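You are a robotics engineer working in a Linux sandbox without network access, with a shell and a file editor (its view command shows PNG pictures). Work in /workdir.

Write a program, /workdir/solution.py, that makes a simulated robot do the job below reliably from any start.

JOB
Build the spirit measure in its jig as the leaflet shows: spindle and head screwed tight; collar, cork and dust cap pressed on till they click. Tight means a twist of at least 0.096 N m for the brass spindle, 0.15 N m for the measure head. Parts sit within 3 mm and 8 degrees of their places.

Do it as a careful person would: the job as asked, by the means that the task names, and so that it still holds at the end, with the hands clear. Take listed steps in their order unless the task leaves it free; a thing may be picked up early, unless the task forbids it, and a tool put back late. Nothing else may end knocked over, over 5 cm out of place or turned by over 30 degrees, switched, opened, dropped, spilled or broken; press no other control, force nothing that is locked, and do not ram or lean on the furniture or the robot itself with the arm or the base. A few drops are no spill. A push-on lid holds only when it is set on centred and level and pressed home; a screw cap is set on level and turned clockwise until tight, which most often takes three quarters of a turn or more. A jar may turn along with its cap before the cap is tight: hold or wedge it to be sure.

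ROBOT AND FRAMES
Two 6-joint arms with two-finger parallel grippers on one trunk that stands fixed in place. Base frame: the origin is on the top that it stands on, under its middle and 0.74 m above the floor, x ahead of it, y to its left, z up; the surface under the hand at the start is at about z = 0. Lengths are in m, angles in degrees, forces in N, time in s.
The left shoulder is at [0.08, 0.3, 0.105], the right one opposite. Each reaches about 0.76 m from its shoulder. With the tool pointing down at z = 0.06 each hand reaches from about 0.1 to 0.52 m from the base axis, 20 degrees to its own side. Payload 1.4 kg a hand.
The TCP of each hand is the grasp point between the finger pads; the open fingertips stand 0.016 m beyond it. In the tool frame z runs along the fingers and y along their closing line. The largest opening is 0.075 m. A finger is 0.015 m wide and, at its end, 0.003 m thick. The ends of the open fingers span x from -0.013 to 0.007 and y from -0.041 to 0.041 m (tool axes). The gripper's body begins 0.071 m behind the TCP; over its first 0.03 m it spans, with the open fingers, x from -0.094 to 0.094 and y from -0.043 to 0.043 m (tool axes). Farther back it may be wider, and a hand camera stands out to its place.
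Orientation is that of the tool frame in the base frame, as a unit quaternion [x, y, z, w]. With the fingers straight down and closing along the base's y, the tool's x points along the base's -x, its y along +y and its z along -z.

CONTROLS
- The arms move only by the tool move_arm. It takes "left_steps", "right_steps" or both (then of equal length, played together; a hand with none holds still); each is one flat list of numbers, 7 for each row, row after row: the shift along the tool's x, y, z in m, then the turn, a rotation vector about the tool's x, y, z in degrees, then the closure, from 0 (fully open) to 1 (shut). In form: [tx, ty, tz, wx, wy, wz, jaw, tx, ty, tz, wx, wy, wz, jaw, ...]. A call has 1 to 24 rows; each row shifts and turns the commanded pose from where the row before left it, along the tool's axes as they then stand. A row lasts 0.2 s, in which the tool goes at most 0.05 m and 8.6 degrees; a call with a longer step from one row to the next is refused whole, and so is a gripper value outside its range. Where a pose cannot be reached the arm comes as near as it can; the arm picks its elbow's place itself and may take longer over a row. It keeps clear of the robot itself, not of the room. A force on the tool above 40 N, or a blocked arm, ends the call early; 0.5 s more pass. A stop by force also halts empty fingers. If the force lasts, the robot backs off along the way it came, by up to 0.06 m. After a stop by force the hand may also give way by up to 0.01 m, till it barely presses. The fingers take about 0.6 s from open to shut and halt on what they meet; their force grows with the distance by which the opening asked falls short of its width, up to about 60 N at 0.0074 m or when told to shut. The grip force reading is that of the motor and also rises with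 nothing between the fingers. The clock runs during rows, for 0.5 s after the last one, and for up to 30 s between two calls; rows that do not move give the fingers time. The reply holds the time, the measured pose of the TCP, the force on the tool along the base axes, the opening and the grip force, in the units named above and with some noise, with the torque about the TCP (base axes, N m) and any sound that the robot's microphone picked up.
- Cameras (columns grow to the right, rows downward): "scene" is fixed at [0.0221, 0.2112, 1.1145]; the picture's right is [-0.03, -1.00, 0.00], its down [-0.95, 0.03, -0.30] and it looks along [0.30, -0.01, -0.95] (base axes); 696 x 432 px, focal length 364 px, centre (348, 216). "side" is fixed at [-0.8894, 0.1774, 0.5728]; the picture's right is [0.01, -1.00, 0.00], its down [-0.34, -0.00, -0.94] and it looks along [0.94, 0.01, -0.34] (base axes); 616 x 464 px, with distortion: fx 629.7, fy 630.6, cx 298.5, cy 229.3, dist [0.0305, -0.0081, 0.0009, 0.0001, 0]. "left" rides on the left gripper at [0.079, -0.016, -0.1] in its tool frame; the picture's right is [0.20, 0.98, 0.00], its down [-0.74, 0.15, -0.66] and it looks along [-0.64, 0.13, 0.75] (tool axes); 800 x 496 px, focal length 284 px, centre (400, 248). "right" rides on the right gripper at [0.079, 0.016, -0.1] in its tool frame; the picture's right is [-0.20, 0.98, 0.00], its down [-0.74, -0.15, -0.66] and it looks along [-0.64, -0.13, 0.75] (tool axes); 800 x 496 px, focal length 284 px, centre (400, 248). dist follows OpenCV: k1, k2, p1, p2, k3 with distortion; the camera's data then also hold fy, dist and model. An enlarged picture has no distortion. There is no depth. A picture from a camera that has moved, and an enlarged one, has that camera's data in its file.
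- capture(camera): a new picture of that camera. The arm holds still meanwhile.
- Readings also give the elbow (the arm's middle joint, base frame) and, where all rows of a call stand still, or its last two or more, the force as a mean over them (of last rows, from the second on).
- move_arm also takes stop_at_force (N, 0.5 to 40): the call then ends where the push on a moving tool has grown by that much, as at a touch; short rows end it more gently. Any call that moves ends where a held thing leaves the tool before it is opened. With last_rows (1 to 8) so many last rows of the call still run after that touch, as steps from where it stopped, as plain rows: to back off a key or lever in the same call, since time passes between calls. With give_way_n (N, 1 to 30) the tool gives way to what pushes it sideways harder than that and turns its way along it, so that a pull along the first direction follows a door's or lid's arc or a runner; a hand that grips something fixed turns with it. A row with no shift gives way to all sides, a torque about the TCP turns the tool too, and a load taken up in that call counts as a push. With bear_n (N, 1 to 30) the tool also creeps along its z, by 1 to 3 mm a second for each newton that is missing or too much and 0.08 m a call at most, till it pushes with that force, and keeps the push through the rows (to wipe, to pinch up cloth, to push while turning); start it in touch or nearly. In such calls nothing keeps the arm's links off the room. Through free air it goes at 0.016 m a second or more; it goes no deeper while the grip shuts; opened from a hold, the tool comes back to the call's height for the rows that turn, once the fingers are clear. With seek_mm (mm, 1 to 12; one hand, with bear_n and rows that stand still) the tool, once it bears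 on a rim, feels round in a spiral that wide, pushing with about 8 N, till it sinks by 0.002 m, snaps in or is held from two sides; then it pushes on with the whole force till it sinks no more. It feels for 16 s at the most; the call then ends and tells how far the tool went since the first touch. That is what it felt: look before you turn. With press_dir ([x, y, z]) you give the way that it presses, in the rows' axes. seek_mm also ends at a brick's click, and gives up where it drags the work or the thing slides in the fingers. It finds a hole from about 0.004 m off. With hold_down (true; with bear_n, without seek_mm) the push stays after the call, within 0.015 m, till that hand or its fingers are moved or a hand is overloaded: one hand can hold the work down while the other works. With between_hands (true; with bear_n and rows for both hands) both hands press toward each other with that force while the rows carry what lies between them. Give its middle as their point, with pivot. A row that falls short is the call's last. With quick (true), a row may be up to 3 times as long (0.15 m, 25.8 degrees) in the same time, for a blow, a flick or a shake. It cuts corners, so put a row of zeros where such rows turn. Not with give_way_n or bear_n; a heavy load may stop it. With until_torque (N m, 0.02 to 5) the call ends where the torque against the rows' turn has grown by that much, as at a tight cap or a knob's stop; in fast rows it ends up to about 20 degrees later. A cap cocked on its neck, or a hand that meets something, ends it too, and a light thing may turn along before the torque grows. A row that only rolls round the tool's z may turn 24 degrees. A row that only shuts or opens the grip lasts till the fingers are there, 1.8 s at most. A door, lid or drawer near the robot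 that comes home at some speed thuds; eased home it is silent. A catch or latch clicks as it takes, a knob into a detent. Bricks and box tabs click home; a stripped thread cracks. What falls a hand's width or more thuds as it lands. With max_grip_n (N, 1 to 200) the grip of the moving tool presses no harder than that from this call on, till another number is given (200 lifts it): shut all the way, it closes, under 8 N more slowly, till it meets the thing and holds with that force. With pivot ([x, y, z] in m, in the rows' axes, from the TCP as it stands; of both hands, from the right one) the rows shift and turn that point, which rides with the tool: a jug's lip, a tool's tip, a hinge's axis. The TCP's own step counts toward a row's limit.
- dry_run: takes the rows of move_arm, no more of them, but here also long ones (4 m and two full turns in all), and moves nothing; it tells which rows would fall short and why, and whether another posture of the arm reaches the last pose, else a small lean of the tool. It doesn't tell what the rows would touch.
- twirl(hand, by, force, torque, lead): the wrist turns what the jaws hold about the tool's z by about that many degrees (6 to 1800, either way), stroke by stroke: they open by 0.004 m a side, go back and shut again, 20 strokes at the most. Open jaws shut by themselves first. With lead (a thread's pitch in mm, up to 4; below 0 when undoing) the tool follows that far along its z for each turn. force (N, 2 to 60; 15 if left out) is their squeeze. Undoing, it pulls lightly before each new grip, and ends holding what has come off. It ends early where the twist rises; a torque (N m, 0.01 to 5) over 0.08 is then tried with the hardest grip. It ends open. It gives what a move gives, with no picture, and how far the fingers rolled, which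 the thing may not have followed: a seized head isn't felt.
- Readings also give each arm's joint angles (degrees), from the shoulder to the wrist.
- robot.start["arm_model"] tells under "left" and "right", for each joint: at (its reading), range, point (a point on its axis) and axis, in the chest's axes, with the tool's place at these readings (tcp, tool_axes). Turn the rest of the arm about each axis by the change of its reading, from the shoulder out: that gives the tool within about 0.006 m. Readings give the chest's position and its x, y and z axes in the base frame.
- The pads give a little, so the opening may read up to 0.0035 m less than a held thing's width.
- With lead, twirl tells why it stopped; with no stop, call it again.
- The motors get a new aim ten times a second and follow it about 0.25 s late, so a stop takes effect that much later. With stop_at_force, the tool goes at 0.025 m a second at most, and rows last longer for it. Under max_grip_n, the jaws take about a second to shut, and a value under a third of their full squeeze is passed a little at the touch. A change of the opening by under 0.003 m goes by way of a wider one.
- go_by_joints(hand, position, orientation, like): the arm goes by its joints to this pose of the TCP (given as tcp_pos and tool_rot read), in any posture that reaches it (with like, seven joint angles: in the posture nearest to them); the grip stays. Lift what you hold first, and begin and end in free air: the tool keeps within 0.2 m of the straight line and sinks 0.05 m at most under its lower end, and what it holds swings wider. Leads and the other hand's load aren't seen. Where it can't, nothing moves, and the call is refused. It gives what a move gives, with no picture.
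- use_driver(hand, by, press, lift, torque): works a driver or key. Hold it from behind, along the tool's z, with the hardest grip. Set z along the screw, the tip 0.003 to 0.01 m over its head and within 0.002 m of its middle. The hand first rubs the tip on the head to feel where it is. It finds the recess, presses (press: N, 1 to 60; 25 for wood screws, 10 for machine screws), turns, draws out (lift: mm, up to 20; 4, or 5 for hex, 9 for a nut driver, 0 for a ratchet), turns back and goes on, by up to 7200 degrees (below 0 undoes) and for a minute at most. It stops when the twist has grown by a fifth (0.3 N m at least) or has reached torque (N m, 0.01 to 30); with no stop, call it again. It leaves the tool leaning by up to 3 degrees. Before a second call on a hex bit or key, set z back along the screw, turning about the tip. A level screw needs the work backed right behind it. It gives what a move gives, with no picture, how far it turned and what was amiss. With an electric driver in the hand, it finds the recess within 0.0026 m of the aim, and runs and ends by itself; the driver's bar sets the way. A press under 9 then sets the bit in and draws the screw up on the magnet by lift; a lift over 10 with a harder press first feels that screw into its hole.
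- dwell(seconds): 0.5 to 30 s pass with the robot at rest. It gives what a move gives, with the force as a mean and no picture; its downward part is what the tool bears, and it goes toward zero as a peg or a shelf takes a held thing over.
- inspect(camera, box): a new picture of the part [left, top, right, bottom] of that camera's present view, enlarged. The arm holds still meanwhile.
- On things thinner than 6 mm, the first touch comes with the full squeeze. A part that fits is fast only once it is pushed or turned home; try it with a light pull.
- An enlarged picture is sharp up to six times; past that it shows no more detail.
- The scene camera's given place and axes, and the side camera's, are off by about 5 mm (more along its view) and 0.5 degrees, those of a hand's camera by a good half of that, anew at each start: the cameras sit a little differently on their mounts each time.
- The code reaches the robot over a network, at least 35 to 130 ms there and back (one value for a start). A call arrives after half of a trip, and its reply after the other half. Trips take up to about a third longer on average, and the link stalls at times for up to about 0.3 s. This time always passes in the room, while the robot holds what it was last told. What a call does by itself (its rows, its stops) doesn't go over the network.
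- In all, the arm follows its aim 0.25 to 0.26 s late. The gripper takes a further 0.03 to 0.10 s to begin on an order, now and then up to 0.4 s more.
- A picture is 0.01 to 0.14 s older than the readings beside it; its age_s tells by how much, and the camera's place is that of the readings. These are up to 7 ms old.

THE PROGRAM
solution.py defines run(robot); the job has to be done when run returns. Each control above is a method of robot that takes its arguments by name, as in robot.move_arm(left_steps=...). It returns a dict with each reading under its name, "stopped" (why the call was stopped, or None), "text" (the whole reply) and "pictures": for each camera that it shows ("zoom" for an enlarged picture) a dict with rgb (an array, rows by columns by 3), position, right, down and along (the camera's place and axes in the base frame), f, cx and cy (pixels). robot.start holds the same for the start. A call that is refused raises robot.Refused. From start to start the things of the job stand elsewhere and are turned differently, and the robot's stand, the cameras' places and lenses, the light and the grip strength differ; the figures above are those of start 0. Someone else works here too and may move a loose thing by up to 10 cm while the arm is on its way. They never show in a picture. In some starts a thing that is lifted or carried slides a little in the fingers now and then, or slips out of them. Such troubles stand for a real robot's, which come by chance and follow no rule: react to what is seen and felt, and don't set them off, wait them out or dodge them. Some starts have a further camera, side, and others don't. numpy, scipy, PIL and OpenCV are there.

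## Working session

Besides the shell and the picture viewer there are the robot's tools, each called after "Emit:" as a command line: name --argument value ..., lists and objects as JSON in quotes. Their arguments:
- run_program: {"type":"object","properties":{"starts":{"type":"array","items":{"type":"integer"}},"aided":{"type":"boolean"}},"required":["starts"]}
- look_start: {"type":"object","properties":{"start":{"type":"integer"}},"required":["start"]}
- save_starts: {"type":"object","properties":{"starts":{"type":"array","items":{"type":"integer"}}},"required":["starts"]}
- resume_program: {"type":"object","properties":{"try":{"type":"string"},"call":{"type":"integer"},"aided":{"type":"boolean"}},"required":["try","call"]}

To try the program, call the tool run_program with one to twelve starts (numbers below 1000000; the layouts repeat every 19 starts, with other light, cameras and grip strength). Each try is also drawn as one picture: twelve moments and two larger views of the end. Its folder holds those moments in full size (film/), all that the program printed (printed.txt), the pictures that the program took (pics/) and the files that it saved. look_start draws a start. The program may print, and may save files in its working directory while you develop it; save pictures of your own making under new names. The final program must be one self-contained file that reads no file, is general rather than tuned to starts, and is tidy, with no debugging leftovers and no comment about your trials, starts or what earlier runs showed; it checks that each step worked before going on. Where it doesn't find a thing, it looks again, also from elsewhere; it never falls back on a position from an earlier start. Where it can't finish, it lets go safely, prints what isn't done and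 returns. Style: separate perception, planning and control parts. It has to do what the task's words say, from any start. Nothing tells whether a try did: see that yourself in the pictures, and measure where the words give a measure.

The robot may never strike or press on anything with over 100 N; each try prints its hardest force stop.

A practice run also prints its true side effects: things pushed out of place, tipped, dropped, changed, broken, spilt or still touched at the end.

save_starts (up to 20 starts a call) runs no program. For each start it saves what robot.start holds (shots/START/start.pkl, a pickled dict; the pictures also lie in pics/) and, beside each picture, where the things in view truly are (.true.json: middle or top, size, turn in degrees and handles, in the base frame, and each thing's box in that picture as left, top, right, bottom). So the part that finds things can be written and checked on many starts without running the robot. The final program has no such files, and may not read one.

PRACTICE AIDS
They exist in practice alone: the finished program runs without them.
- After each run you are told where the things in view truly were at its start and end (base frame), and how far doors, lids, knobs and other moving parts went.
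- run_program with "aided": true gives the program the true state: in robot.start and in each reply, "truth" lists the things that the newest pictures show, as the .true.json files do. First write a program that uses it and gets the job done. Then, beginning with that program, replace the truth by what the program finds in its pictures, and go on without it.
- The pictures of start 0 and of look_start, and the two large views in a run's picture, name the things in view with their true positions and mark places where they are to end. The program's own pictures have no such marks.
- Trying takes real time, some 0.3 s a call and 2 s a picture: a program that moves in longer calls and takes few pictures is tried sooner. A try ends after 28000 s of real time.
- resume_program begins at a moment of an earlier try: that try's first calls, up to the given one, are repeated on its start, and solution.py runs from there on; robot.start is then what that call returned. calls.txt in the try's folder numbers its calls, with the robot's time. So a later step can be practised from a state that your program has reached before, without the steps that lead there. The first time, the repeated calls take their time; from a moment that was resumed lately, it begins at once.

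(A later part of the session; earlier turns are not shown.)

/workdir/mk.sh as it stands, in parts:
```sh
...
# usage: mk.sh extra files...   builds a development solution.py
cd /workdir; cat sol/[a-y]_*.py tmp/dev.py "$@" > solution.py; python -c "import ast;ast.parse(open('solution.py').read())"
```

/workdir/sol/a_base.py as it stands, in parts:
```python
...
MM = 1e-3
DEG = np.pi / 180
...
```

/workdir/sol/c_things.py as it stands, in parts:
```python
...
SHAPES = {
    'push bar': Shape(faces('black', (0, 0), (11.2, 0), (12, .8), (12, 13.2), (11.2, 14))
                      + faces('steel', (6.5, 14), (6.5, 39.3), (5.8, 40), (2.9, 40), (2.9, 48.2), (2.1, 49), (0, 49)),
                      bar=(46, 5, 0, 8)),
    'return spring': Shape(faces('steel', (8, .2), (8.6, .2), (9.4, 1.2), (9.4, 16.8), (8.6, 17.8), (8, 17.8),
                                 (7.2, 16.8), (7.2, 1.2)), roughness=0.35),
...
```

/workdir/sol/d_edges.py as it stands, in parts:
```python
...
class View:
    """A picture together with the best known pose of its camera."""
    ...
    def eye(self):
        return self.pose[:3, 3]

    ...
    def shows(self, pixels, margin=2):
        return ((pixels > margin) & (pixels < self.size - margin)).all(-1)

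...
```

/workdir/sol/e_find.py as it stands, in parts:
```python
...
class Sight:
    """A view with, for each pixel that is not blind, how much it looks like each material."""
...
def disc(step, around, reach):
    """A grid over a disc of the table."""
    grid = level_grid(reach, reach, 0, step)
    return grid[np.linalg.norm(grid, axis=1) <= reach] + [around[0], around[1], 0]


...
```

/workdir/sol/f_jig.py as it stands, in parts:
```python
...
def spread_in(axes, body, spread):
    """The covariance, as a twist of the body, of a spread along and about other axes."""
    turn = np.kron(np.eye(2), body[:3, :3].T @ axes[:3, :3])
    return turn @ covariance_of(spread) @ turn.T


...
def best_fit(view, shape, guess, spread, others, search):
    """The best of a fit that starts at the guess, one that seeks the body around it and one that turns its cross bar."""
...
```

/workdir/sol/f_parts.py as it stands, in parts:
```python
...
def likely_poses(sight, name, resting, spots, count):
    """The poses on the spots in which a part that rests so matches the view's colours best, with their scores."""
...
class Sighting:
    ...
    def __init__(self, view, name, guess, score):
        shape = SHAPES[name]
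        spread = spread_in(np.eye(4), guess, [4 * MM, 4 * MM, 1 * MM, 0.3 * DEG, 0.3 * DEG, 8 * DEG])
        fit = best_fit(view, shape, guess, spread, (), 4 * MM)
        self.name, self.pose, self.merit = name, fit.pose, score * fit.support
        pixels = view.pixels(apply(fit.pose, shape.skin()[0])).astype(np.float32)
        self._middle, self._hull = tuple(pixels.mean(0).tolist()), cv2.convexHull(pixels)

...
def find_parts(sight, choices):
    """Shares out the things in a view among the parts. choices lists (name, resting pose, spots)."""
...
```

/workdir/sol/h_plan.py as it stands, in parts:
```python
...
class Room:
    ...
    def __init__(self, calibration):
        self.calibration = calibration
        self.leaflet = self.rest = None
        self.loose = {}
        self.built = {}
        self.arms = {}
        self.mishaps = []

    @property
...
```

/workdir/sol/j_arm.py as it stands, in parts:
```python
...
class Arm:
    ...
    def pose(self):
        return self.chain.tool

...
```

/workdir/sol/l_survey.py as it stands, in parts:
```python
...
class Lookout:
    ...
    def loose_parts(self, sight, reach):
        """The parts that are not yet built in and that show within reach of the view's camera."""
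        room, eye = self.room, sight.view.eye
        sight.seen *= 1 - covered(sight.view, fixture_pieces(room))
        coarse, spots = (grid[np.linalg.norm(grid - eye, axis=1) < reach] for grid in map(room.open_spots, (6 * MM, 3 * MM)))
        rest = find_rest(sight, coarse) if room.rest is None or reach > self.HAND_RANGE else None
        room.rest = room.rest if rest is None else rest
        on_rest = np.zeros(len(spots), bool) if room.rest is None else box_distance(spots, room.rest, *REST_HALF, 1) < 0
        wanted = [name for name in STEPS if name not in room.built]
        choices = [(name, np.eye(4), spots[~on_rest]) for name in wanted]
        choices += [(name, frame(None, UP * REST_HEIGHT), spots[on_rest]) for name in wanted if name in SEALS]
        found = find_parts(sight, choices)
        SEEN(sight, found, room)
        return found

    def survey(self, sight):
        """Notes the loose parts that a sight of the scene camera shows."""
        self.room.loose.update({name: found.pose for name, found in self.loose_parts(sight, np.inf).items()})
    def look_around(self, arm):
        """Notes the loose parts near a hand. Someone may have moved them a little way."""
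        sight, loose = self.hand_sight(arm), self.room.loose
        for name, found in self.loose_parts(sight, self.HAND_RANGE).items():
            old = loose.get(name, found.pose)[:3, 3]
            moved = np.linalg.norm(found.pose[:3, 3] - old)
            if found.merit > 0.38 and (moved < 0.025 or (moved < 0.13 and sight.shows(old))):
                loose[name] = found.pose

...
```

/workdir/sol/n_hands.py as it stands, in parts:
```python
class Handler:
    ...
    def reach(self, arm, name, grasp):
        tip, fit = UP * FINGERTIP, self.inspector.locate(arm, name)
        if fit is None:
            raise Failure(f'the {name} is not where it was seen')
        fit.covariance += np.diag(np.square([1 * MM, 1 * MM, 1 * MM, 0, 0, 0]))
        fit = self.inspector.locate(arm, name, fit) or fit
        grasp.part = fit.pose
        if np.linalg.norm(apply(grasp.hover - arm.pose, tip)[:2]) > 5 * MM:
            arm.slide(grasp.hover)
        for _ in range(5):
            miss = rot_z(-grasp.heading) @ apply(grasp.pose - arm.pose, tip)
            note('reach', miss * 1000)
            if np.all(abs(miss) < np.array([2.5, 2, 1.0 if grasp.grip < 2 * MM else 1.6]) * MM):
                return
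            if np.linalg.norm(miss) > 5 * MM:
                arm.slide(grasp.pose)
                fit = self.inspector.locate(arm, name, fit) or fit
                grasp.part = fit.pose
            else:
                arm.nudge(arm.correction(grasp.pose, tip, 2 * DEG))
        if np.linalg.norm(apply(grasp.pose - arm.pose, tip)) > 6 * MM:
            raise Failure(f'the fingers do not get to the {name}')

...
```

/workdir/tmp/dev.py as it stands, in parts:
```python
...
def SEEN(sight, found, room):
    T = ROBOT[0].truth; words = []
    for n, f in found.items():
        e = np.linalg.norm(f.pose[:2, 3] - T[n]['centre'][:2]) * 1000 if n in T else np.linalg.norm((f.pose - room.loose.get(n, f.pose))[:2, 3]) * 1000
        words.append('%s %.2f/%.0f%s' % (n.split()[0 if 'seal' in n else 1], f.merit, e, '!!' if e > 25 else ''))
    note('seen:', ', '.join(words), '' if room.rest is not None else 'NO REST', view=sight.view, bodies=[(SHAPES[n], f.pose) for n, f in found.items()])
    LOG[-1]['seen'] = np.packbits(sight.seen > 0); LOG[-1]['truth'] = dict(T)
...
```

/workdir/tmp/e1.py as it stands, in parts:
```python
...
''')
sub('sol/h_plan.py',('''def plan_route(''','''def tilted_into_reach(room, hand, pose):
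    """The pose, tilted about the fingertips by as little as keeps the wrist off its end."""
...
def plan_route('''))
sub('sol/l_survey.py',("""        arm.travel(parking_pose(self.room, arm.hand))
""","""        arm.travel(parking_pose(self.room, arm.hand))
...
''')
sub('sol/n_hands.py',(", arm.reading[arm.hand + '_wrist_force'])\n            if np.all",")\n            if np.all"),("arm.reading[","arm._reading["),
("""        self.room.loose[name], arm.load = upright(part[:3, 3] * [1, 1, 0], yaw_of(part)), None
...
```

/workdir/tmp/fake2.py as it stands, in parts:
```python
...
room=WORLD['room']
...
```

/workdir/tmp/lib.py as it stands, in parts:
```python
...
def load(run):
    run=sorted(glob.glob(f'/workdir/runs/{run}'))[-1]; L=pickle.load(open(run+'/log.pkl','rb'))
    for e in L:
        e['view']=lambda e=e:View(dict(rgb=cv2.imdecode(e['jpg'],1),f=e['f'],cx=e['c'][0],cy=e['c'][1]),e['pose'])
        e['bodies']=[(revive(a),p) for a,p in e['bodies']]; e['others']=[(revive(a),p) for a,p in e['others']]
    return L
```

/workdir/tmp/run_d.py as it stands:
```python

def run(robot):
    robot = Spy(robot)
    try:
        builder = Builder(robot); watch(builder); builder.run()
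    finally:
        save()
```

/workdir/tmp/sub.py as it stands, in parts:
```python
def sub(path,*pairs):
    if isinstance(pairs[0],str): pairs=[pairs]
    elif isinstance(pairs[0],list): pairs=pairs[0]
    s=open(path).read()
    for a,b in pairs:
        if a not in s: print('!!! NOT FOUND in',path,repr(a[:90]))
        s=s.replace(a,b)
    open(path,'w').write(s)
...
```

```bash
cd /workdir && cat > tmp/t2.py <<'E'
exec(open('/workdir/tmp/lib.py').read())
S=pickle.load(open('tmp/det.pkl','rb'))
def V(d): return View(dict(rgb=d['rgb'],f=d['f'],cx=d['c'][0],cy=d['c'][1]),d['pose'])
e=load('019_start30')[0]; v=e['view'](); seen=np.unpackbits(e['seen'])[:v.size.prod()].reshape(v.size[::-1])
items=[('30',v,seen>0,np.array([.585,.535,0]))]; done=set(); name='chrome housing'
for d in S:
    key=d['kind']+d['tag'].split('start')[1]
    if key in done or name not in d['parts']: continue
    p=d['parts'][name][0][:3,3]
    if d['kind']=='wide' and np.linalg.norm(p-d['pose'][:3,3])>.45: continue
    done.add(key); items.append((key,V(d),d['seen'],p))
rnd=np.random.default_rng(0); R=[]
for key,v,seen,p in items:
    s=Sight(v,~seen); row=[]
    for k in range(2):
        c=likely_poses(s,name,np.eye(4),disc(3*MM,p+rnd.uniform(-1.5,1.5,3)*MM,.03),1)
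        if not c: row+=[0]*5; continue
        g,sc=c[0]; spread = spread_in(np.eye(4), g, [4 * MM, 4 * MM, 1 * MM, 0.3 * DEG, 0.3 * DEG, 8 * DEG]); sp2=spread_in(np.eye(4), g, [6 * MM, 6 * MM, 3 * MM, 0.6 * DEG, 0.6 * DEG, 8 * DEG])
        fs=[best_fit(v,SHAPES[name],g,sp,(),q*MM) for sp,q in ((spread,4),(spread,8),(sp2,8))]
        row+=[sc,*[f.support for f in fs],np.linalg.norm((fs[1].pose-g)[:3,3])*1000]
    print(key.ljust(10),np.array(row)); R.append(row)
print(np.mean(R,0),np.percentile(R,10,axis=0))
E
python tmp/t2.py
```

```text
30         [0.64 0.29 0.48 0.5  6.27 0.66 0.19 0.48 0.5  7.56]
scene1:0   [0.7  0.64 0.64 0.72 2.37 0.7  0.62 0.62 0.7  4.51]
scene10:0  [0.9  0.66 0.66 0.67 1.63 0.9  0.68 0.68 0.67 2.16]
scene11:0  [0.76 0.52 0.43 0.48 3.64 0.78 0.48 0.48 0.48 1.  ]
scene13:0  [0.48 0.58 0.58 0.58 3.15 0.46 0.58 0.58 0.57 4.25]
scene2:0   [0.64 0.21 0.21 0.19 1.53 0.64 0.2  0.2  0.19 1.38]
scene4:0   [0.84 0.6  0.6  0.61 3.54 0.83 0.6  0.6  0.61 2.76]
scene7:0   [0.88 0.63 0.63 0.65 2.33 0.88 0.63 0.63 0.65 2.27]
scene9:0   [0.85 0.56 0.56 0.57 1.62 0.85 0.55 0.55 0.57 1.77]
scene0:0   [0.75 0.32 0.57 0.58 8.15 0.74 0.58 0.58 0.57 6.68]
scene12:0  [0.87 0.66 0.66 0.64 2.1  0.87 0.66 0.65 0.65 2.39]
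scene15:0  [0.72 0.37 0.55 0.56 7.85 0.73 0.37 0.55 0.56 7.18]
scene3:0   [0.85 0.56 0.56 0.56 2.99 0.86 0.56 0.56 0.56 2.61]
scene19:0  [0.75 0.52 0.52 0.53 0.42 0.74 0.55 0.55 0.56 0.48]
scene20:0  [0.61 0.53 0.53 0.65 3.56 0.57 0.54 0.54 0.64 4.4 ]
scene21:0  [0.78 0.58 0.58 0.58 7.71 0.78 0.57 0.58 0.58 7.83]
scene22:0  [0.87 0.6  0.6  0.61 2.24 0.88 0.59 0.59 0.59 3.81]
scene24:0  [0.9  0.59 0.59 0.59 1.72 0.87 0.62 0.62 0.63 2.49]
scene25:0  [0.85 0.54 0.52 0.52 3.83 0.85 0.54 0.53 0.52 3.78]
scene26:0  [0.78 0.56 0.56 0.56 5.99 0.78 0.57 0.56 0.56 6.7 ]
scene27:0  [0.88 0.62 0.62 0.62 2.41 0.88 0.62 0.62 0.62 3.79]
scene28:0  [0.88 0.55 0.55 0.56 0.41 0.89 0.55 0.54 0.56 2.  ]
scene29:0  [0.85 0.58 0.58 0.59 0.76 0.88 0.57 0.57 0.59 2.06]
scene31:0  [0.87 0.65 0.65 0.67 2.88 0.87 0.62 0.62 0.67 0.76]
scene32:0  [0.84 0.58 0.58 0.58 2.74 0.81 0.58 0.58 0.58 3.73]
wide9:0    [0.56 0.28 0.28 0.27 7.37 0.57 0.26 0.26 0.27 4.87]
wide9:1    [0.6  0.58 0.58 0.57 3.29 0.6  0.57 0.57 0.57 2.83]
wide12:0   [ 0.45  0.2   0.3   0.4  16.7   0.45  0.15  0.31  0.5  16.64]
wide3:0    [0.48 0.6  0.6  0.6  2.4  0.48 0.6  0.61 0.6  2.78]
wide3:1    [0.63 0.56 0.56 0.57 2.48 0.63 0.56 0.56 0.56 2.82]
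[0.75 0.52 0.54 0.56 3.8  0.75 0.53 0.55 0.56 3.94] [0.55 0.29 0.42 0.47 1.45 0.56 0.25 0.46 0.5  1.34]
```

```bash
cd /workdir && cat > tmp/edit.py <<'E'
import sys; sys.path.insert(0,'/workdir/tmp')
from sub import *
sub('sol/f_parts.py',[("[4 * MM, 4 * MM, 1 * MM, 0.3 * DEG, 0.3 * DEG, 8 * DEG])","[5 * MM, 5 * MM, 1 * MM, 0.4 * DEG, 0.4 * DEG, 8 * DEG])"),
("spread, (), 4 * MM)","spread, (), max(4 * MM, shape.radius / 3))")])
sub('sol/h_plan.py',"        self.mishaps = []\n","        self.mishaps = []       # tool poses in which a grasp has failed\n        self.mistaken = []      # (name, place) where a closer look did not bear a sighting out\n")
sub('sol/l_survey.py',[("""        found = find_parts(sight, choices)
        SEEN(sight, found, room)
""","""        found = find_parts(sight, choices)
        SEEN(sight, found, room)
        for name, place in room.mistaken:
            if name in found and found[name].merit < 0.45 and np.linalg.norm(found[name].pose[:3, 3] - place) < 0.02:
                del found[name]
"""),
("""            if found.merit > 0.38 and (moved < 0.025 or (moved < 0.13 and sight.shows(old))):
""","""            if found.merit > 0.25 if moved < 0.025 else found.merit > 0.38 and moved < 0.13 and sight.shows(old):
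""")])
sub('sol/n_hands.py',"        if fit is None:\n","        if fit is None:\n            self.room.mistaken.append((name, grasp.part[:3, 3]))\n")
sub('tmp/dev.py',"""        e = np.linalg.norm(f.pose[:2, 3] - T[n]['centre'][:2]) * 1000 if n in T else np.linalg.norm((f.pose - room.loose.get(n, f.pose))[:2, 3]) * 1000
""","""        e = np.linalg.norm((f.pose - room.loose[n])[:2, 3]) * 1000 if n in room.loose else -np.linalg.norm(f.pose[:2, 3] - T[n]['centre'][:2]) * 1000 if n in T else -1
""")
sub('tmp/dev.py',"'!!' if e > 25 else ''","'!!' if abs(e) > 25 else ''")
E
python tmp/edit.py; ./mk.sh tmp/run_d.py && python tmp/fake2.py 4 | tail -2
```

```text
 13.560897588729858 [802.000000000035]
done 4 11
```

Emit:
run_program --starts '[38,39,40,41,43,44,45,46,47,48,49,50]' --aided true

```text
start 38: the program ran to its end; ended at 777 s after 440 calls; force stops 0; side effects: none; picture: runs/020_start38/film.png
truly, at the start (base frame, m): push bar middle [0.258, 0.138, 0.025], turned 127.0 degrees; return spring middle [0.662, 0.418, 0.009], turned -123.0 degrees; chrome housing middle [0.685, 0.509, 0.011], turned -85.0 degrees; red seal middle [0.6, 0.23, 0.015], turned -158.0 degrees; sight tube middle [0.458, 0.133, 0.017], turned -101.0 degrees; green seal middle [0.668, 0.258, 0.015], turned -158.0 degrees; brass spindle middle [0.488, 0.256, 0.027], turned -70.0 degrees; measure head middle [0.355, 0.004, 0.031], turned 41.0 degrees; copper collar middle [0.077, 0.127, 0.006], turned -121.0 degrees; tapered cork middle [0.519, 0.07, 0.014], turned 14.0 degrees; dust cap middle [0.202, -0.006, 0.007], turned -87.0 degrees; seal rest middle [0.634, 0.244, 0.006], turned -158.0 degrees; leaflet middle [0.684, 0.025, 0.133], turned -138.0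 degrees
truly, at the end (base frame, m): push bar middle [0.4, 0.166, 0.045], turned -136.0 degrees; return spring middle [0.399, 0.166, 0.043], turned -156.0 degrees; chrome housing middle [0.399, 0.166, 0.062], turned -126.0 degrees; red seal middle [0.399, 0.166, 0.062], turned -172.0 degrees; sight tube middle [0.399, 0.166, 0.082], turned -101.0 degrees; green seal middle [0.669, 0.259, 0.015], turned -158.0 degrees; brass spindle middle [0.4, 0.166, 0.087], turned -7.0 degrees; measure head middle [0.355, 0.004, 0.031], turned 41.0 degrees; copper collar middle [0.077, 0.127, 0.006], turned -121.0 degrees; tapered cork middle [0.519, 0.07, 0.014], turned 14.0 degrees; dust cap middle [0.202, -0.006, 0.007], turned -87.0 degrees
green seal: no hand can bring the green seal to the jig; trying again
green seal: no hand can bring the green seal to the jig; trying again
green seal: no hand can bring the green seal to the jig; trying again
green seal: no hand can bring the green seal to the jig; trying again
green seal: no hand can bring the green seal to the jig; trying again
green seal: no hand can bring the green seal to the jig; trying again
green seal: no hand can bring the green seal to the jig; trying again
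green seal: no hand can bring the green seal to the jig; trying again
green seal: no hand can bring the green seal to the jig; trying again
green seal: no hand can bring the green seal to the jig; trying again
green seal: no hand can bring the green seal to the jig; trying again
green seal: no hand can bring the green seal to the jig; trying again
Stopping: the green seal could not be fitted.
Not fitted: green seal, measure head, copper collar, tapered cork, dust cap.

start 39: the program did not end by itself; ended at 28 s after 16 calls; force stops 0; side effects: none; picture: runs/020_start39/film.png
truly, at the start (base frame, m): push bar middle [0.231, -0.237, 0.025], turned -164.0 degrees; return spring middle [0.312, -0.096, 0.009], turned -126.0 degrees; chrome housing middle [0.018, -0.11, 0.011], turned 126.0 degrees; red seal middle [0.174, -0.118, 0.015], turned -49.0 degrees; sight tube middle [0.435, -0.152, 0.017], turned -29.0 degrees; green seal middle [0.126, -0.062, 0.015], turned -49.0 degrees; brass spindle middle [0.259, -0.32, 0.027], turned -30.0 degrees; measure head middle [0.525, -0.161, 0.031], turned -56.0 degrees; copper collar middle [0.511, -0.337, 0.006], turned -67.0 degrees; tapered cork middle [0.26, -0.148, 0.014], turned 105.0 degrees; dust cap middle [0.295, -0.288, 0.007], turned 56.0 degrees; leaflet middle [0.6, -0.015, 0.133], turned -43.0 degrees; seal rest middle [0.15, -0.09, 0.006], turned -49.0 degrees
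truly, at the end (base frame, m): push bar middle [0.231, -0.237, 0.025], turned -164.0 degrees; return spring middle [0.312, -0.096, 0.009], turned -126.0 degrees; chrome housing middle [0.018, -0.11, 0.011], turned 126.0 degrees; red seal middle [0.174, -0.118, 0.015], turned -49.0 degrees; sight tube middle [0.435, -0.152, 0.017], turned -29.0 degrees; green seal middle [0.126, -0.062, 0.015], turned -49.0 degrees; brass spindle middle [0.259, -0.32, 0.027], turned -30.0 degrees; measure head middle [0.525, -0.161, 0.031], turned -56.0 degrees; copper collar middle [0.511, -0.337, 0.006], turned -67.0 degrees; tapered cork middle [0.26, -0.148, 0.014], turned 105.0 degrees; dust cap middle [0.295, -0.288, 0.007], turned 56.0 degrees; seal rest middle [0.15, -0.09, 0.006], turned -49.0 degrees

start 40: the program ran to its end; ended at 1228 s after 694 calls; force stops 0; side effects: none; picture: runs/020_start40/film.png
truly, at the start (base frame, m): push bar middle [0.325, -0.296, 0.025], turned -93.0 degrees; return spring middle [0.412, 0.124, 0.009], turned 101.0 degrees; chrome housing middle [0.056, -0.106, 0.011], turned -4.0 degrees; red seal middle [0.196, -0.023, 0.015], turned -71.0 degrees; sight tube middle [0.633, -0.203, 0.017], turned -8.0 degrees; green seal middle [0.171, 0.046, 0.015], turned -71.0 degrees; brass spindle middle [0.45, -0.068, 0.027], turned 78.0 degrees; measure head middle [0.487, -0.28, 0.031], turned -167.0 degrees; copper collar middle [0.572, -0.341, 0.006], turned -19.0 degrees; tapered cork middle [0.297, -0.197, 0.014], turned 101.0 degrees; dust cap middle [0.594, -0.408, 0.007], turned 126.0 degrees; seal rest middle [0.184, 0.011, 0.006], turned -71.0 degrees; leaflet middle [0.668, -0.014, 0.133], turned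 -48.0 degrees
truly, at the end (base frame, m): push bar middle [0.4, -0.166, 0.045], turned -45.0 degrees; return spring middle [0.4, -0.166, 0.043], turned 33.0 degrees; chrome housing middle [0.399, -0.167, 0.062], turned -25.0 degrees; red seal middle [0.399, -0.166, 0.062], turned -115.0 degrees; sight tube middle [0.399, -0.167, 0.081], turned 4.0 degrees; green seal middle [0.399, -0.166, 0.101], turned -124.0 degrees; brass spindle middle [0.4, -0.166, 0.087], turned 158.0 degrees; measure head middle [0.4, -0.166, 0.136], turned -54.0 degrees; copper collar middle [0.4, -0.166, 0.124], turned 8.0 degrees; tapered cork middle [0.4, -0.166, 0.144], turned 99.0 degrees; dust cap middle [0.4, -0.166, 0.165], turned 161.0 degrees
The spirit measure is built.

start 41: the program ran to its end; ended at 242 s after 134 calls; force stops 0; side effects: none; picture: runs/020_start41/film.png
truly, at the start (base frame, m): push bar middle [0.2, -0.169, 0.025], turned 100.0 degrees; return spring middle [0.403, 0.036, 0.009], turned 44.0 degrees; chrome housing middle [0.383, -0.037, 0.011], turned 95.0 degrees; red seal middle [0.331, 0.157, 0.015], turned -73.0 degrees; sight tube middle [0.277, -0.28, 0.017], turned 88.0 degrees; green seal middle [0.31, 0.227, 0.015], turned -73.0 degrees; brass spindle middle [0.172, 0.237, 0.027], turned 5.0 degrees; measure head middle [0.425, -0.241, 0.031], turned -164.0 degrees; copper collar middle [0.298, -0.539, 0.006], turned -168.0 degrees; tapered cork middle [0.501, -0.422, 0.014], turned -99.0 degrees; dust cap middle [0.351, -0.299, 0.007], turned -13.0 degrees; seal rest middle [0.321, 0.192, 0.006], turned -73.0 degrees; leaflet middle [0.629, -0.102, 0.133], turned -96.0 degrees
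truly, at the end (base frame, m): push bar middle [0.2, -0.169, 0.025], turned 100.0 degrees; return spring middle [0.403, 0.036, 0.009], turned 44.0 degrees; chrome housing middle [0.383, -0.037, 0.011], turned 95.0 degrees; red seal middle [0.331, 0.157, 0.015], turned -73.0 degrees; sight tube middle [0.277, -0.28, 0.017], turned 88.0 degrees; green seal middle [0.31, 0.227, 0.015], turned -73.0 degrees; brass spindle middle [0.172, 0.237, 0.027], turned 5.0 degrees; measure head middle [0.425, -0.241, 0.031], turned -164.0 degrees; copper collar middle [0.298, -0.539, 0.006], turned -168.0 degrees; tapered cork middle [0.501, -0.422, 0.014], turned -99.0 degrees; dust cap middle [0.351, -0.299, 0.007], turned -13.0 degrees; seal rest middle [0.321, 0.192, 0.006], turned -73.0 degrees
push bar: no hand can bring the push bar to the jig; trying again
push bar: no hand can bring the push bar to the jig; trying again
push bar: no hand can bring the push bar to the jig; trying again
push bar: no hand can bring the push bar to the jig; trying again
push bar: no hand can bring the push bar to the jig; trying again
push bar: no hand can bring the push bar to the jig; trying again
push bar: no hand can bring the push bar to the jig; trying again
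push bar: no hand can bring the push bar to the jig; trying again
push bar: no hand can bring the push bar to the jig; trying again
push bar: no hand can bring the push bar to the jig; trying again
push bar: no hand can bring the push bar to the jig; trying again
push bar: no hand can bring the push bar to the jig; trying again
Stopping: the push bar could not be fitted.
Not fitted: push bar, return spring, chrome housing, brass spindle, red seal, sight tube, green seal, measure head, copper collar, tapered cork, dust cap.

start 43: the program ran to its end; ended at 688 s after 388 calls; force stops 0; side effects: none; picture: runs/020_start43/film.png
truly, at the start (base frame, m): push bar middle [0.339, -0.031, 0.025], turned 100.0 degrees; return spring middle [0.379, 0.149, 0.009], turned 15.0 degrees; chrome housing middle [0.4, -0.194, 0.011], turned -2.0 degrees; red seal middle [0.23, -0.118, 0.015], turned -55.0 degrees; sight tube middle [0.224, -0.361, 0.017], turned -9.0 degrees; green seal middle [0.188, -0.057, 0.015], turned -55.0 degrees; brass spindle middle [0.188, -0.21, 0.027], turned 108.0 degrees; measure head middle [0.368, -0.328, 0.031], turned 47.0 degrees; copper collar middle [0.293, -0.354, 0.006], turned -111.0 degrees; tapered cork middle [0.104, -0.2, 0.014], turned 84.0 degrees; dust cap middle [0.329, -0.588, 0.007], turned -27.0 degrees; leaflet middle [0.558, -0.25, 0.133], turned -84.0 degrees; seal rest middle [0.209, -0.088, 0.006], turned -55.0 degrees
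truly, at the end (base frame, m): push bar middle [0.265, -0.25, 0.045], turned 89.0 degrees; return spring middle [0.265, -0.25, 0.043], turned -49.0 degrees; chrome housing middle [0.265, -0.25, 0.063], turned -24.0 degrees; red seal middle [0.23, -0.118, 0.015], turned -55.0 degrees; sight tube middle [0.224, -0.361, 0.017], turned -9.0 degrees; green seal middle [0.188, -0.057, 0.015], turned -55.0 degrees; brass spindle middle [0.265, -0.25, 0.087], turned -156.0 degrees; measure head middle [0.368, -0.328, 0.031], turned 47.0 degrees; copper collar middle [0.293, -0.354, 0.006], turned -111.0 degrees; tapered cork middle [0.104, -0.2, 0.014], turned 84.0 degrees; dust cap middle [0.329, -0.588, 0.007], turned -27.0 degrees; seal rest middle [0.209, -0.088, 0.006], turned -55.0 degrees
red seal: the fingers missed the red seal; trying again
red seal: the fingers missed the red seal; trying again
red seal: the fingers missed the red seal; trying again
red seal: the fingers missed the red seal; trying again
red seal: the fingers missed the red seal; trying again
red seal: the fingers missed the red seal; trying again
Stopping: the red seal could not be fitted.
Not fitted: red seal, sight tube, green seal, measure head, copper collar, tapered cork, dust cap.

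start 44: the program did not end by itself; ended at 23 s after 19 calls; force stops 0; side effects: none; picture: runs/020_start44/film.png
truly, at the start (base frame, m): push bar middle [0.256, -0.131, 0.025], turned 154.0 degrees; return spring middle [0.159, -0.153, 0.009], turned -31.0 degrees; chrome housing middle [0.016, 0.139, 0.011], turned -156.0 degrees; red seal middle [0.351, 0.068, 0.015], turned -16.0 degrees; sight tube middle [0.45, -0.083, 0.017], turned -147.0 degrees; green seal middle [0.28, 0.089, 0.015], turned -16.0 degrees; brass spindle middle [0.294, -0.084, 0.027], turned 4.0 degrees; measure head middle [0.574, -0.308, 0.031], turned -14.0 degrees; copper collar middle [0.234, -0.214, 0.006], turned 53.0 degrees; tapered cork middle [0.392, -0.02, 0.014], turned -169.0 degrees; dust cap middle [0.512, -0.116, 0.007], turned -23.0 degrees; seal rest middle [0.316, 0.078, 0.006], turned -16.0 degrees; leaflet middle [0.676, -0.049, 0.133], turned -37.0 degrees
truly, at the end (base frame, m): push bar middle [0.256, -0.131, 0.025], turned 154.0 degrees; return spring middle [0.159, -0.153, 0.009], turned -31.0 degrees; chrome housing middle [0.016, 0.139, 0.011], turned -156.0 degrees; red seal middle [0.351, 0.068, 0.015], turned -16.0 degrees; sight tube middle [0.45, -0.083, 0.017], turned -147.0 degrees; green seal middle [0.28, 0.089, 0.015], turned -16.0 degrees; brass spindle middle [0.294, -0.084, 0.027], turned 4.0 degrees; measure head middle [0.574, -0.308, 0.031], turned -14.0 degrees; copper collar middle [0.234, -0.214, 0.006], turned 53.0 degrees; tapered cork middle [0.392, -0.02, 0.014], turned -169.0 degrees; dust cap middle [0.512, -0.116, 0.007], turned -23.0 degrees; seal rest middle [0.316, 0.078, 0.006], turned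 -16.0 degrees; leaflet middle [0.676, -0.049, 0.133], turned -37.0 degrees

start 45: the program ran to its end; ended at 1083 s after 609 calls; force stops 0; side effects: none; picture: runs/020_start45/film.png
truly, at the start (base frame, m): push bar middle [0.394, -0.005, 0.025], turned -74.0 degrees; return spring middle [0.251, -0.292, 0.009], turned 91.0 degrees; chrome housing middle [0.155, 0.009, 0.011], turned -24.0 degrees; red seal middle [0.255, 0.054, 0.015], turned -38.0 degrees; sight tube middle [0.464, -0.562, 0.017], turned -146.0 degrees; green seal middle [0.197, 0.099, 0.015], turned -38.0 degrees; brass spindle middle [0.256, -0.2, 0.027], turned -169.0 degrees; measure head middle [0.47, -0.287, 0.031], turned 164.0 degrees; copper collar middle [0.255, -0.377, 0.006], turned -26.0 degrees; tapered cork middle [0.471, -0.039, 0.014], turned 0.0 degrees; dust cap middle [0.63, -0.406, 0.007], turned -85.0 degrees; seal rest middle [0.226, 0.077, 0.006], turned -38.0 degrees; leaflet middle [0.553, 0.125, 0.133], turned -51.0 degrees
truly, at the end (base frame, m): push bar middle [0.4, -0.167, 0.045], turned -45.0 degrees; return spring middle [0.4, -0.166, 0.043], turned 150.0 degrees; chrome housing middle [0.4, -0.167, 0.062], turned -76.0 degrees; red seal middle [0.4, -0.167, 0.062], turned -76.0 degrees; sight tube middle [0.4, -0.167, 0.081], turned -89.0 degrees; green seal middle [0.4, -0.166, 0.101], turned -85.0 degrees; brass spindle middle [0.4, -0.167, 0.087], turned -84.0 degrees; measure head middle [0.4, -0.167, 0.136], turned -100.0 degrees; copper collar middle [0.4, -0.167, 0.124], turned 33.0 degrees; tapered cork middle [0.4, -0.167, 0.144], turned -12.0 degrees; dust cap middle [0.4, -0.167, 0.165], turned -52.0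 degrees; seal rest middle [0.231, 0.075, 0.006], turned -38.0 degrees
The spirit measure is built.

start 46: the program did not end by itself; ended at 43 s after 27 calls; force stops 0; side effects: none; picture: runs/020_start46/film.png
truly, at the start (base frame, m): push bar middle [0.411, 0.01, 0.025], turned 139.0 degrees; return spring middle [0.434, -0.114, 0.009], turned 131.0 degrees; chrome housing middle [0.251, 0.225, 0.011], turned 67.0 degrees; red seal middle [0.399, 0.128, 0.015], turned -92.0 degrees; sight tube middle [0.187, -0.12, 0.017], turned 14.0 degrees; green seal middle [0.401, 0.202, 0.015], turned -92.0 degrees; brass spindle middle [0.19, 0.205, 0.027], turned 38.0 degrees; measure head middle [0.234, -0.456, 0.031], turned 140.0 degrees; copper collar middle [0.423, -0.327, 0.006], turned -104.0 degrees; tapered cork middle [0.293, -0.374, 0.014], turned -109.0 degrees; dust cap middle [0.319, -0.293, 0.007], turned 119.0 degrees; seal rest middle [0.4, 0.165, 0.006], turned -92.0 degrees; leaflet middle [0.604, -0.114, 0.133], turned -88.0 degrees
truly, at the end (base frame, m): push bar middle [0.411, 0.01, 0.025], turned 139.0 degrees; return spring middle [0.434, -0.114, 0.009], turned 131.0 degrees; chrome housing middle [0.251, 0.225, 0.011], turned 67.0 degrees; red seal middle [0.399, 0.128, 0.015], turned -92.0 degrees; sight tube middle [0.187, -0.12, 0.017], turned 14.0 degrees; green seal middle [0.401, 0.202, 0.015], turned -92.0 degrees; brass spindle middle [0.19, 0.205, 0.027], turned 38.0 degrees; measure head middle [0.234, -0.456, 0.031], turned 140.0 degrees; copper collar middle [0.423, -0.327, 0.006], turned -104.0 degrees; tapered cork middle [0.293, -0.374, 0.014], turned -109.0 degrees; dust cap middle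 [0.319, -0.293, 0.007], turned 119.0 degrees; leaflet middle [0.604, -0.114, 0.133], turned -88.0 degrees; seal rest middle [0.4, 0.165, 0.006], turned -92.0 degrees

start 47: the simulator could not run this start; take another

start 48: the program ran to its end; ended at 495 s after 286 calls; force stops 0; side effects: none; picture: runs/020_start48/film.png
truly, at the start (base frame, m): push bar middle [0.218, -0.357, 0.025], turned -73.0 degrees; return spring middle [0.404, 0.162, 0.009], turned -85.0 degrees; chrome housing middle [0.21, 0.226, 0.011], turned -29.0 degrees; red seal middle [0.346, 0.093, 0.015], turned -88.0 degrees; sight tube middle [0.464, -0.295, 0.017], turned 138.0 degrees; green seal middle [0.343, 0.167, 0.015], turned -88.0 degrees; brass spindle middle [0.401, -0.033, 0.027], turned -157.0 degrees; measure head middle [0.147, -0.149, 0.031], turned 172.0 degrees; copper collar middle [0.352, -0.261, 0.006], turned 18.0 degrees; tapered cork middle [0.386, -0.406, 0.014], turned 23.0 degrees; dust cap middle [0.242, -0.234, 0.007], turned 70.0 degrees; seal rest middle [0.345, 0.13, 0.006], turned -88.0 degrees; leaflet middle [0.625, -0.06, 0.133], turned -89.0 degrees
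truly, at the end (base frame, m): push bar middle [0.315, -0.15, 0.045], turned -90.0 degrees; return spring middle [0.315, -0.15, 0.043], turned 178.0 degrees; chrome housing middle [0.21, 0.226, 0.011], turned -29.0 degrees; red seal middle [0.346, 0.093, 0.015], turned -88.0 degrees; sight tube middle [0.464, -0.295, 0.017], turned 138.0 degrees; green seal middle [0.343, 0.167, 0.015], turned -88.0 degrees; brass spindle middle [0.401, -0.033, 0.027], turned -157.0 degrees; measure head middle [0.147, -0.149, 0.031], turned 172.0 degrees; copper collar middle [0.352, -0.261, 0.006], turned 18.0 degrees; tapered cork middle [0.386, -0.406, 0.014], turned 23.0 degrees; dust cap middle [0.242, -0.234, 0.007], turned 70.0 degrees
chrome housing: the right hand cannot reach that far; trying again
chrome housing: the right hand cannot reach that far; trying again
chrome housing: the right hand cannot reach that far; trying again
chrome housing: the right hand cannot reach that far; trying again
chrome housing: the right hand cannot reach that far; trying again
chrome housing: the right hand cannot reach that far; trying again
Stopping: the chrome housing could not be fitted.
Not fitted: chrome housing, brass spindle, red seal, sight tube, green seal, measure head, copper collar, tapered cork, dust cap.

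start 49: the program ran to its end; ended at 1069 s after 584 calls; force stops 0; side effects: none; picture: runs/020_start49/film.png
truly, at the start (base frame, m): push bar middle [0.567, 0.282, 0.025], turned 108.0 degrees; return spring middle [0.51, 0.235, 0.009], turned 51.0 degrees; chrome housing middle [0.585, 0.535, 0.011], turned 68.0 degrees; red seal middle [0.477, 0.345, 0.015], turned -113.0 degrees; sight tube middle [0.344, 0.028, 0.017], turned -88.0 degrees; green seal middle [0.507, 0.413, 0.015], turned -113.0 degrees; brass spindle middle [0.306, 0.079, 0.027], turned 33.0 degrees; measure head middle [0.259, 0.272, 0.031], turned -36.0 degrees; copper collar middle [0.122, 0.085, 0.006], turned 95.0 degrees; tapered cork middle [0.495, 0.107, 0.014], turned 127.0 degrees; dust cap middle [0.553, 0.129, 0.007], turned -119.0 degrees; seal rest middle [0.492, 0.379, 0.006], turned -113.0 degrees; leaflet middle [0.613, -0.026, 0.133], turned -139.0 degrees
truly, at the end (base frame, m): push bar middle [0.4, 0.166, 0.045], turned 45.0 degrees; return spring middle [0.399, 0.166, 0.043], turned 59.0 degrees; chrome housing middle [0.399, 0.166, 0.062], turned 21.0 degrees; red seal middle [0.399, 0.166, 0.062], turned -133.0 degrees; sight tube middle [0.398, 0.166, 0.081], turned -66.0 degrees; green seal middle [0.4, 0.166, 0.101], turned -149.0 degrees; brass spindle middle [0.4, 0.166, 0.087], turned 145.0 degrees; measure head middle [0.4, 0.166, 0.136], turned 9.0 degrees; copper collar middle [0.4, 0.166, 0.124], turned 177.0 degrees; tapered cork middle [0.4, 0.166, 0.144], turned 114.0 degrees; dust cap middle [0.4, 0.166, 0.165], turned -136.0 degrees; seal rest middle [0.492, 0.38, 0.006], turned -113.0 degrees
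The spirit measure is built.

start 50: the program ran to its end; ended at 1071 s after 622 calls; force stops 0; side effects: none; picture: runs/020_start50/film.png
truly, at the start (base frame, m): push bar middle [0.413, 0.034, 0.025], turned -174.0 degrees; return spring middle [0.297, -0.119, 0.009], turned -165.0 degrees; chrome housing middle [0.201, -0.086, 0.011], turned 127.0 degrees; red seal middle [0.179, 0.047, 0.015], turned -13.0 degrees; sight tube middle [0.545, -0.256, 0.017], turned -28.0 degrees; green seal middle [0.107, 0.063, 0.015], turned -13.0 degrees; brass spindle middle [0.483, -0.235, 0.027], turned -146.0 degrees; measure head middle [0.336, -0.288, 0.031], turned -135.0 degrees; copper collar middle [0.401, -0.375, 0.006], turned 162.0 degrees; tapered cork middle [0.25, -0.157, 0.014], turned -32.0 degrees; dust cap middle [0.268, -0.203, 0.007], turned -81.0 degrees; leaflet middle [0.621, 0.088, 0.133], turned -52.0 degrees; seal rest middle [0.143, 0.055, 0.006], turned -13.0 degrees
truly, at the end (base frame, m): push bar middle [0.4, -0.166, 0.045], turned 135.0 degrees; return spring middle [0.401, -0.166, 0.043], turned -174.0 degrees; chrome housing middle [0.4, -0.167, 0.062], turned 95.0 degrees; red seal middle [0.4, -0.167, 0.062], turned -55.0 degrees; sight tube middle [0.4, -0.167, 0.081], turned -12.0 degrees; green seal middle [0.4, -0.166, 0.101], turned -88.0 degrees; brass spindle middle [0.4, -0.166, 0.087], turned -60.0 degrees; measure head middle [0.4, -0.166, 0.136], turned -42.0 degrees; copper collar middle [0.4, -0.166, 0.124], turned -164.0 degrees; tapered cork middle [0.4, -0.166, 0.144], turned -61.0 degrees; dust cap middle [0.4, -0.166, 0.165], turned -83.0 degrees
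return spring: the fingers missed the return spring; trying again
The spirit measure is built.
```

```bash
cd /workdir; ls runs | tail -15; for s in 39 44 46; do echo "== $s"; ls runs/020_start$s; tail -20 runs/020_start$s/printed.txt; tail -8 runs/020_start$s/calls.txt | cut -c1-200; done
```

```text
018_start31
018_start32
019_start16
019_start30
020_start38
020_start39
020_start40
020_start41
020_start43
020_start44
020_start45
020_start46
020_start48
020_start49
020_start50
== 39
calls.txt
film
film.png
pics
printed.txt
solution.py
9 24.7 s inspect
10 25.1 s inspect
11 25.5 s inspect
12 25.8 s inspect
13 26.3 s inspect
14 26.8 s inspect
15 27.2 s inspect
16 27.6 s inspect
== 44
calls.txt
film
film.png
pics
printed.txt
solution.py
12 11.9 s inspect
13 12.0 s inspect
14 12.1 s inspect
15 12.2 s inspect
16 17.6 s move_arm
17 20.7 s move_arm
18 21.6 s go_by_joints
19 22.8 s move_arm
== 46
calls.txt
film
film.png
pics
printed.txt
solution.py
20 28.2 s inspect
21 29.9 s move_arm
22 30.1 s inspect
23 31.6 s move_arm
24 31.7 s inspect
25 32.1 s inspect
26 35.9 s move_arm
27 42.8 s go_by_joints
```

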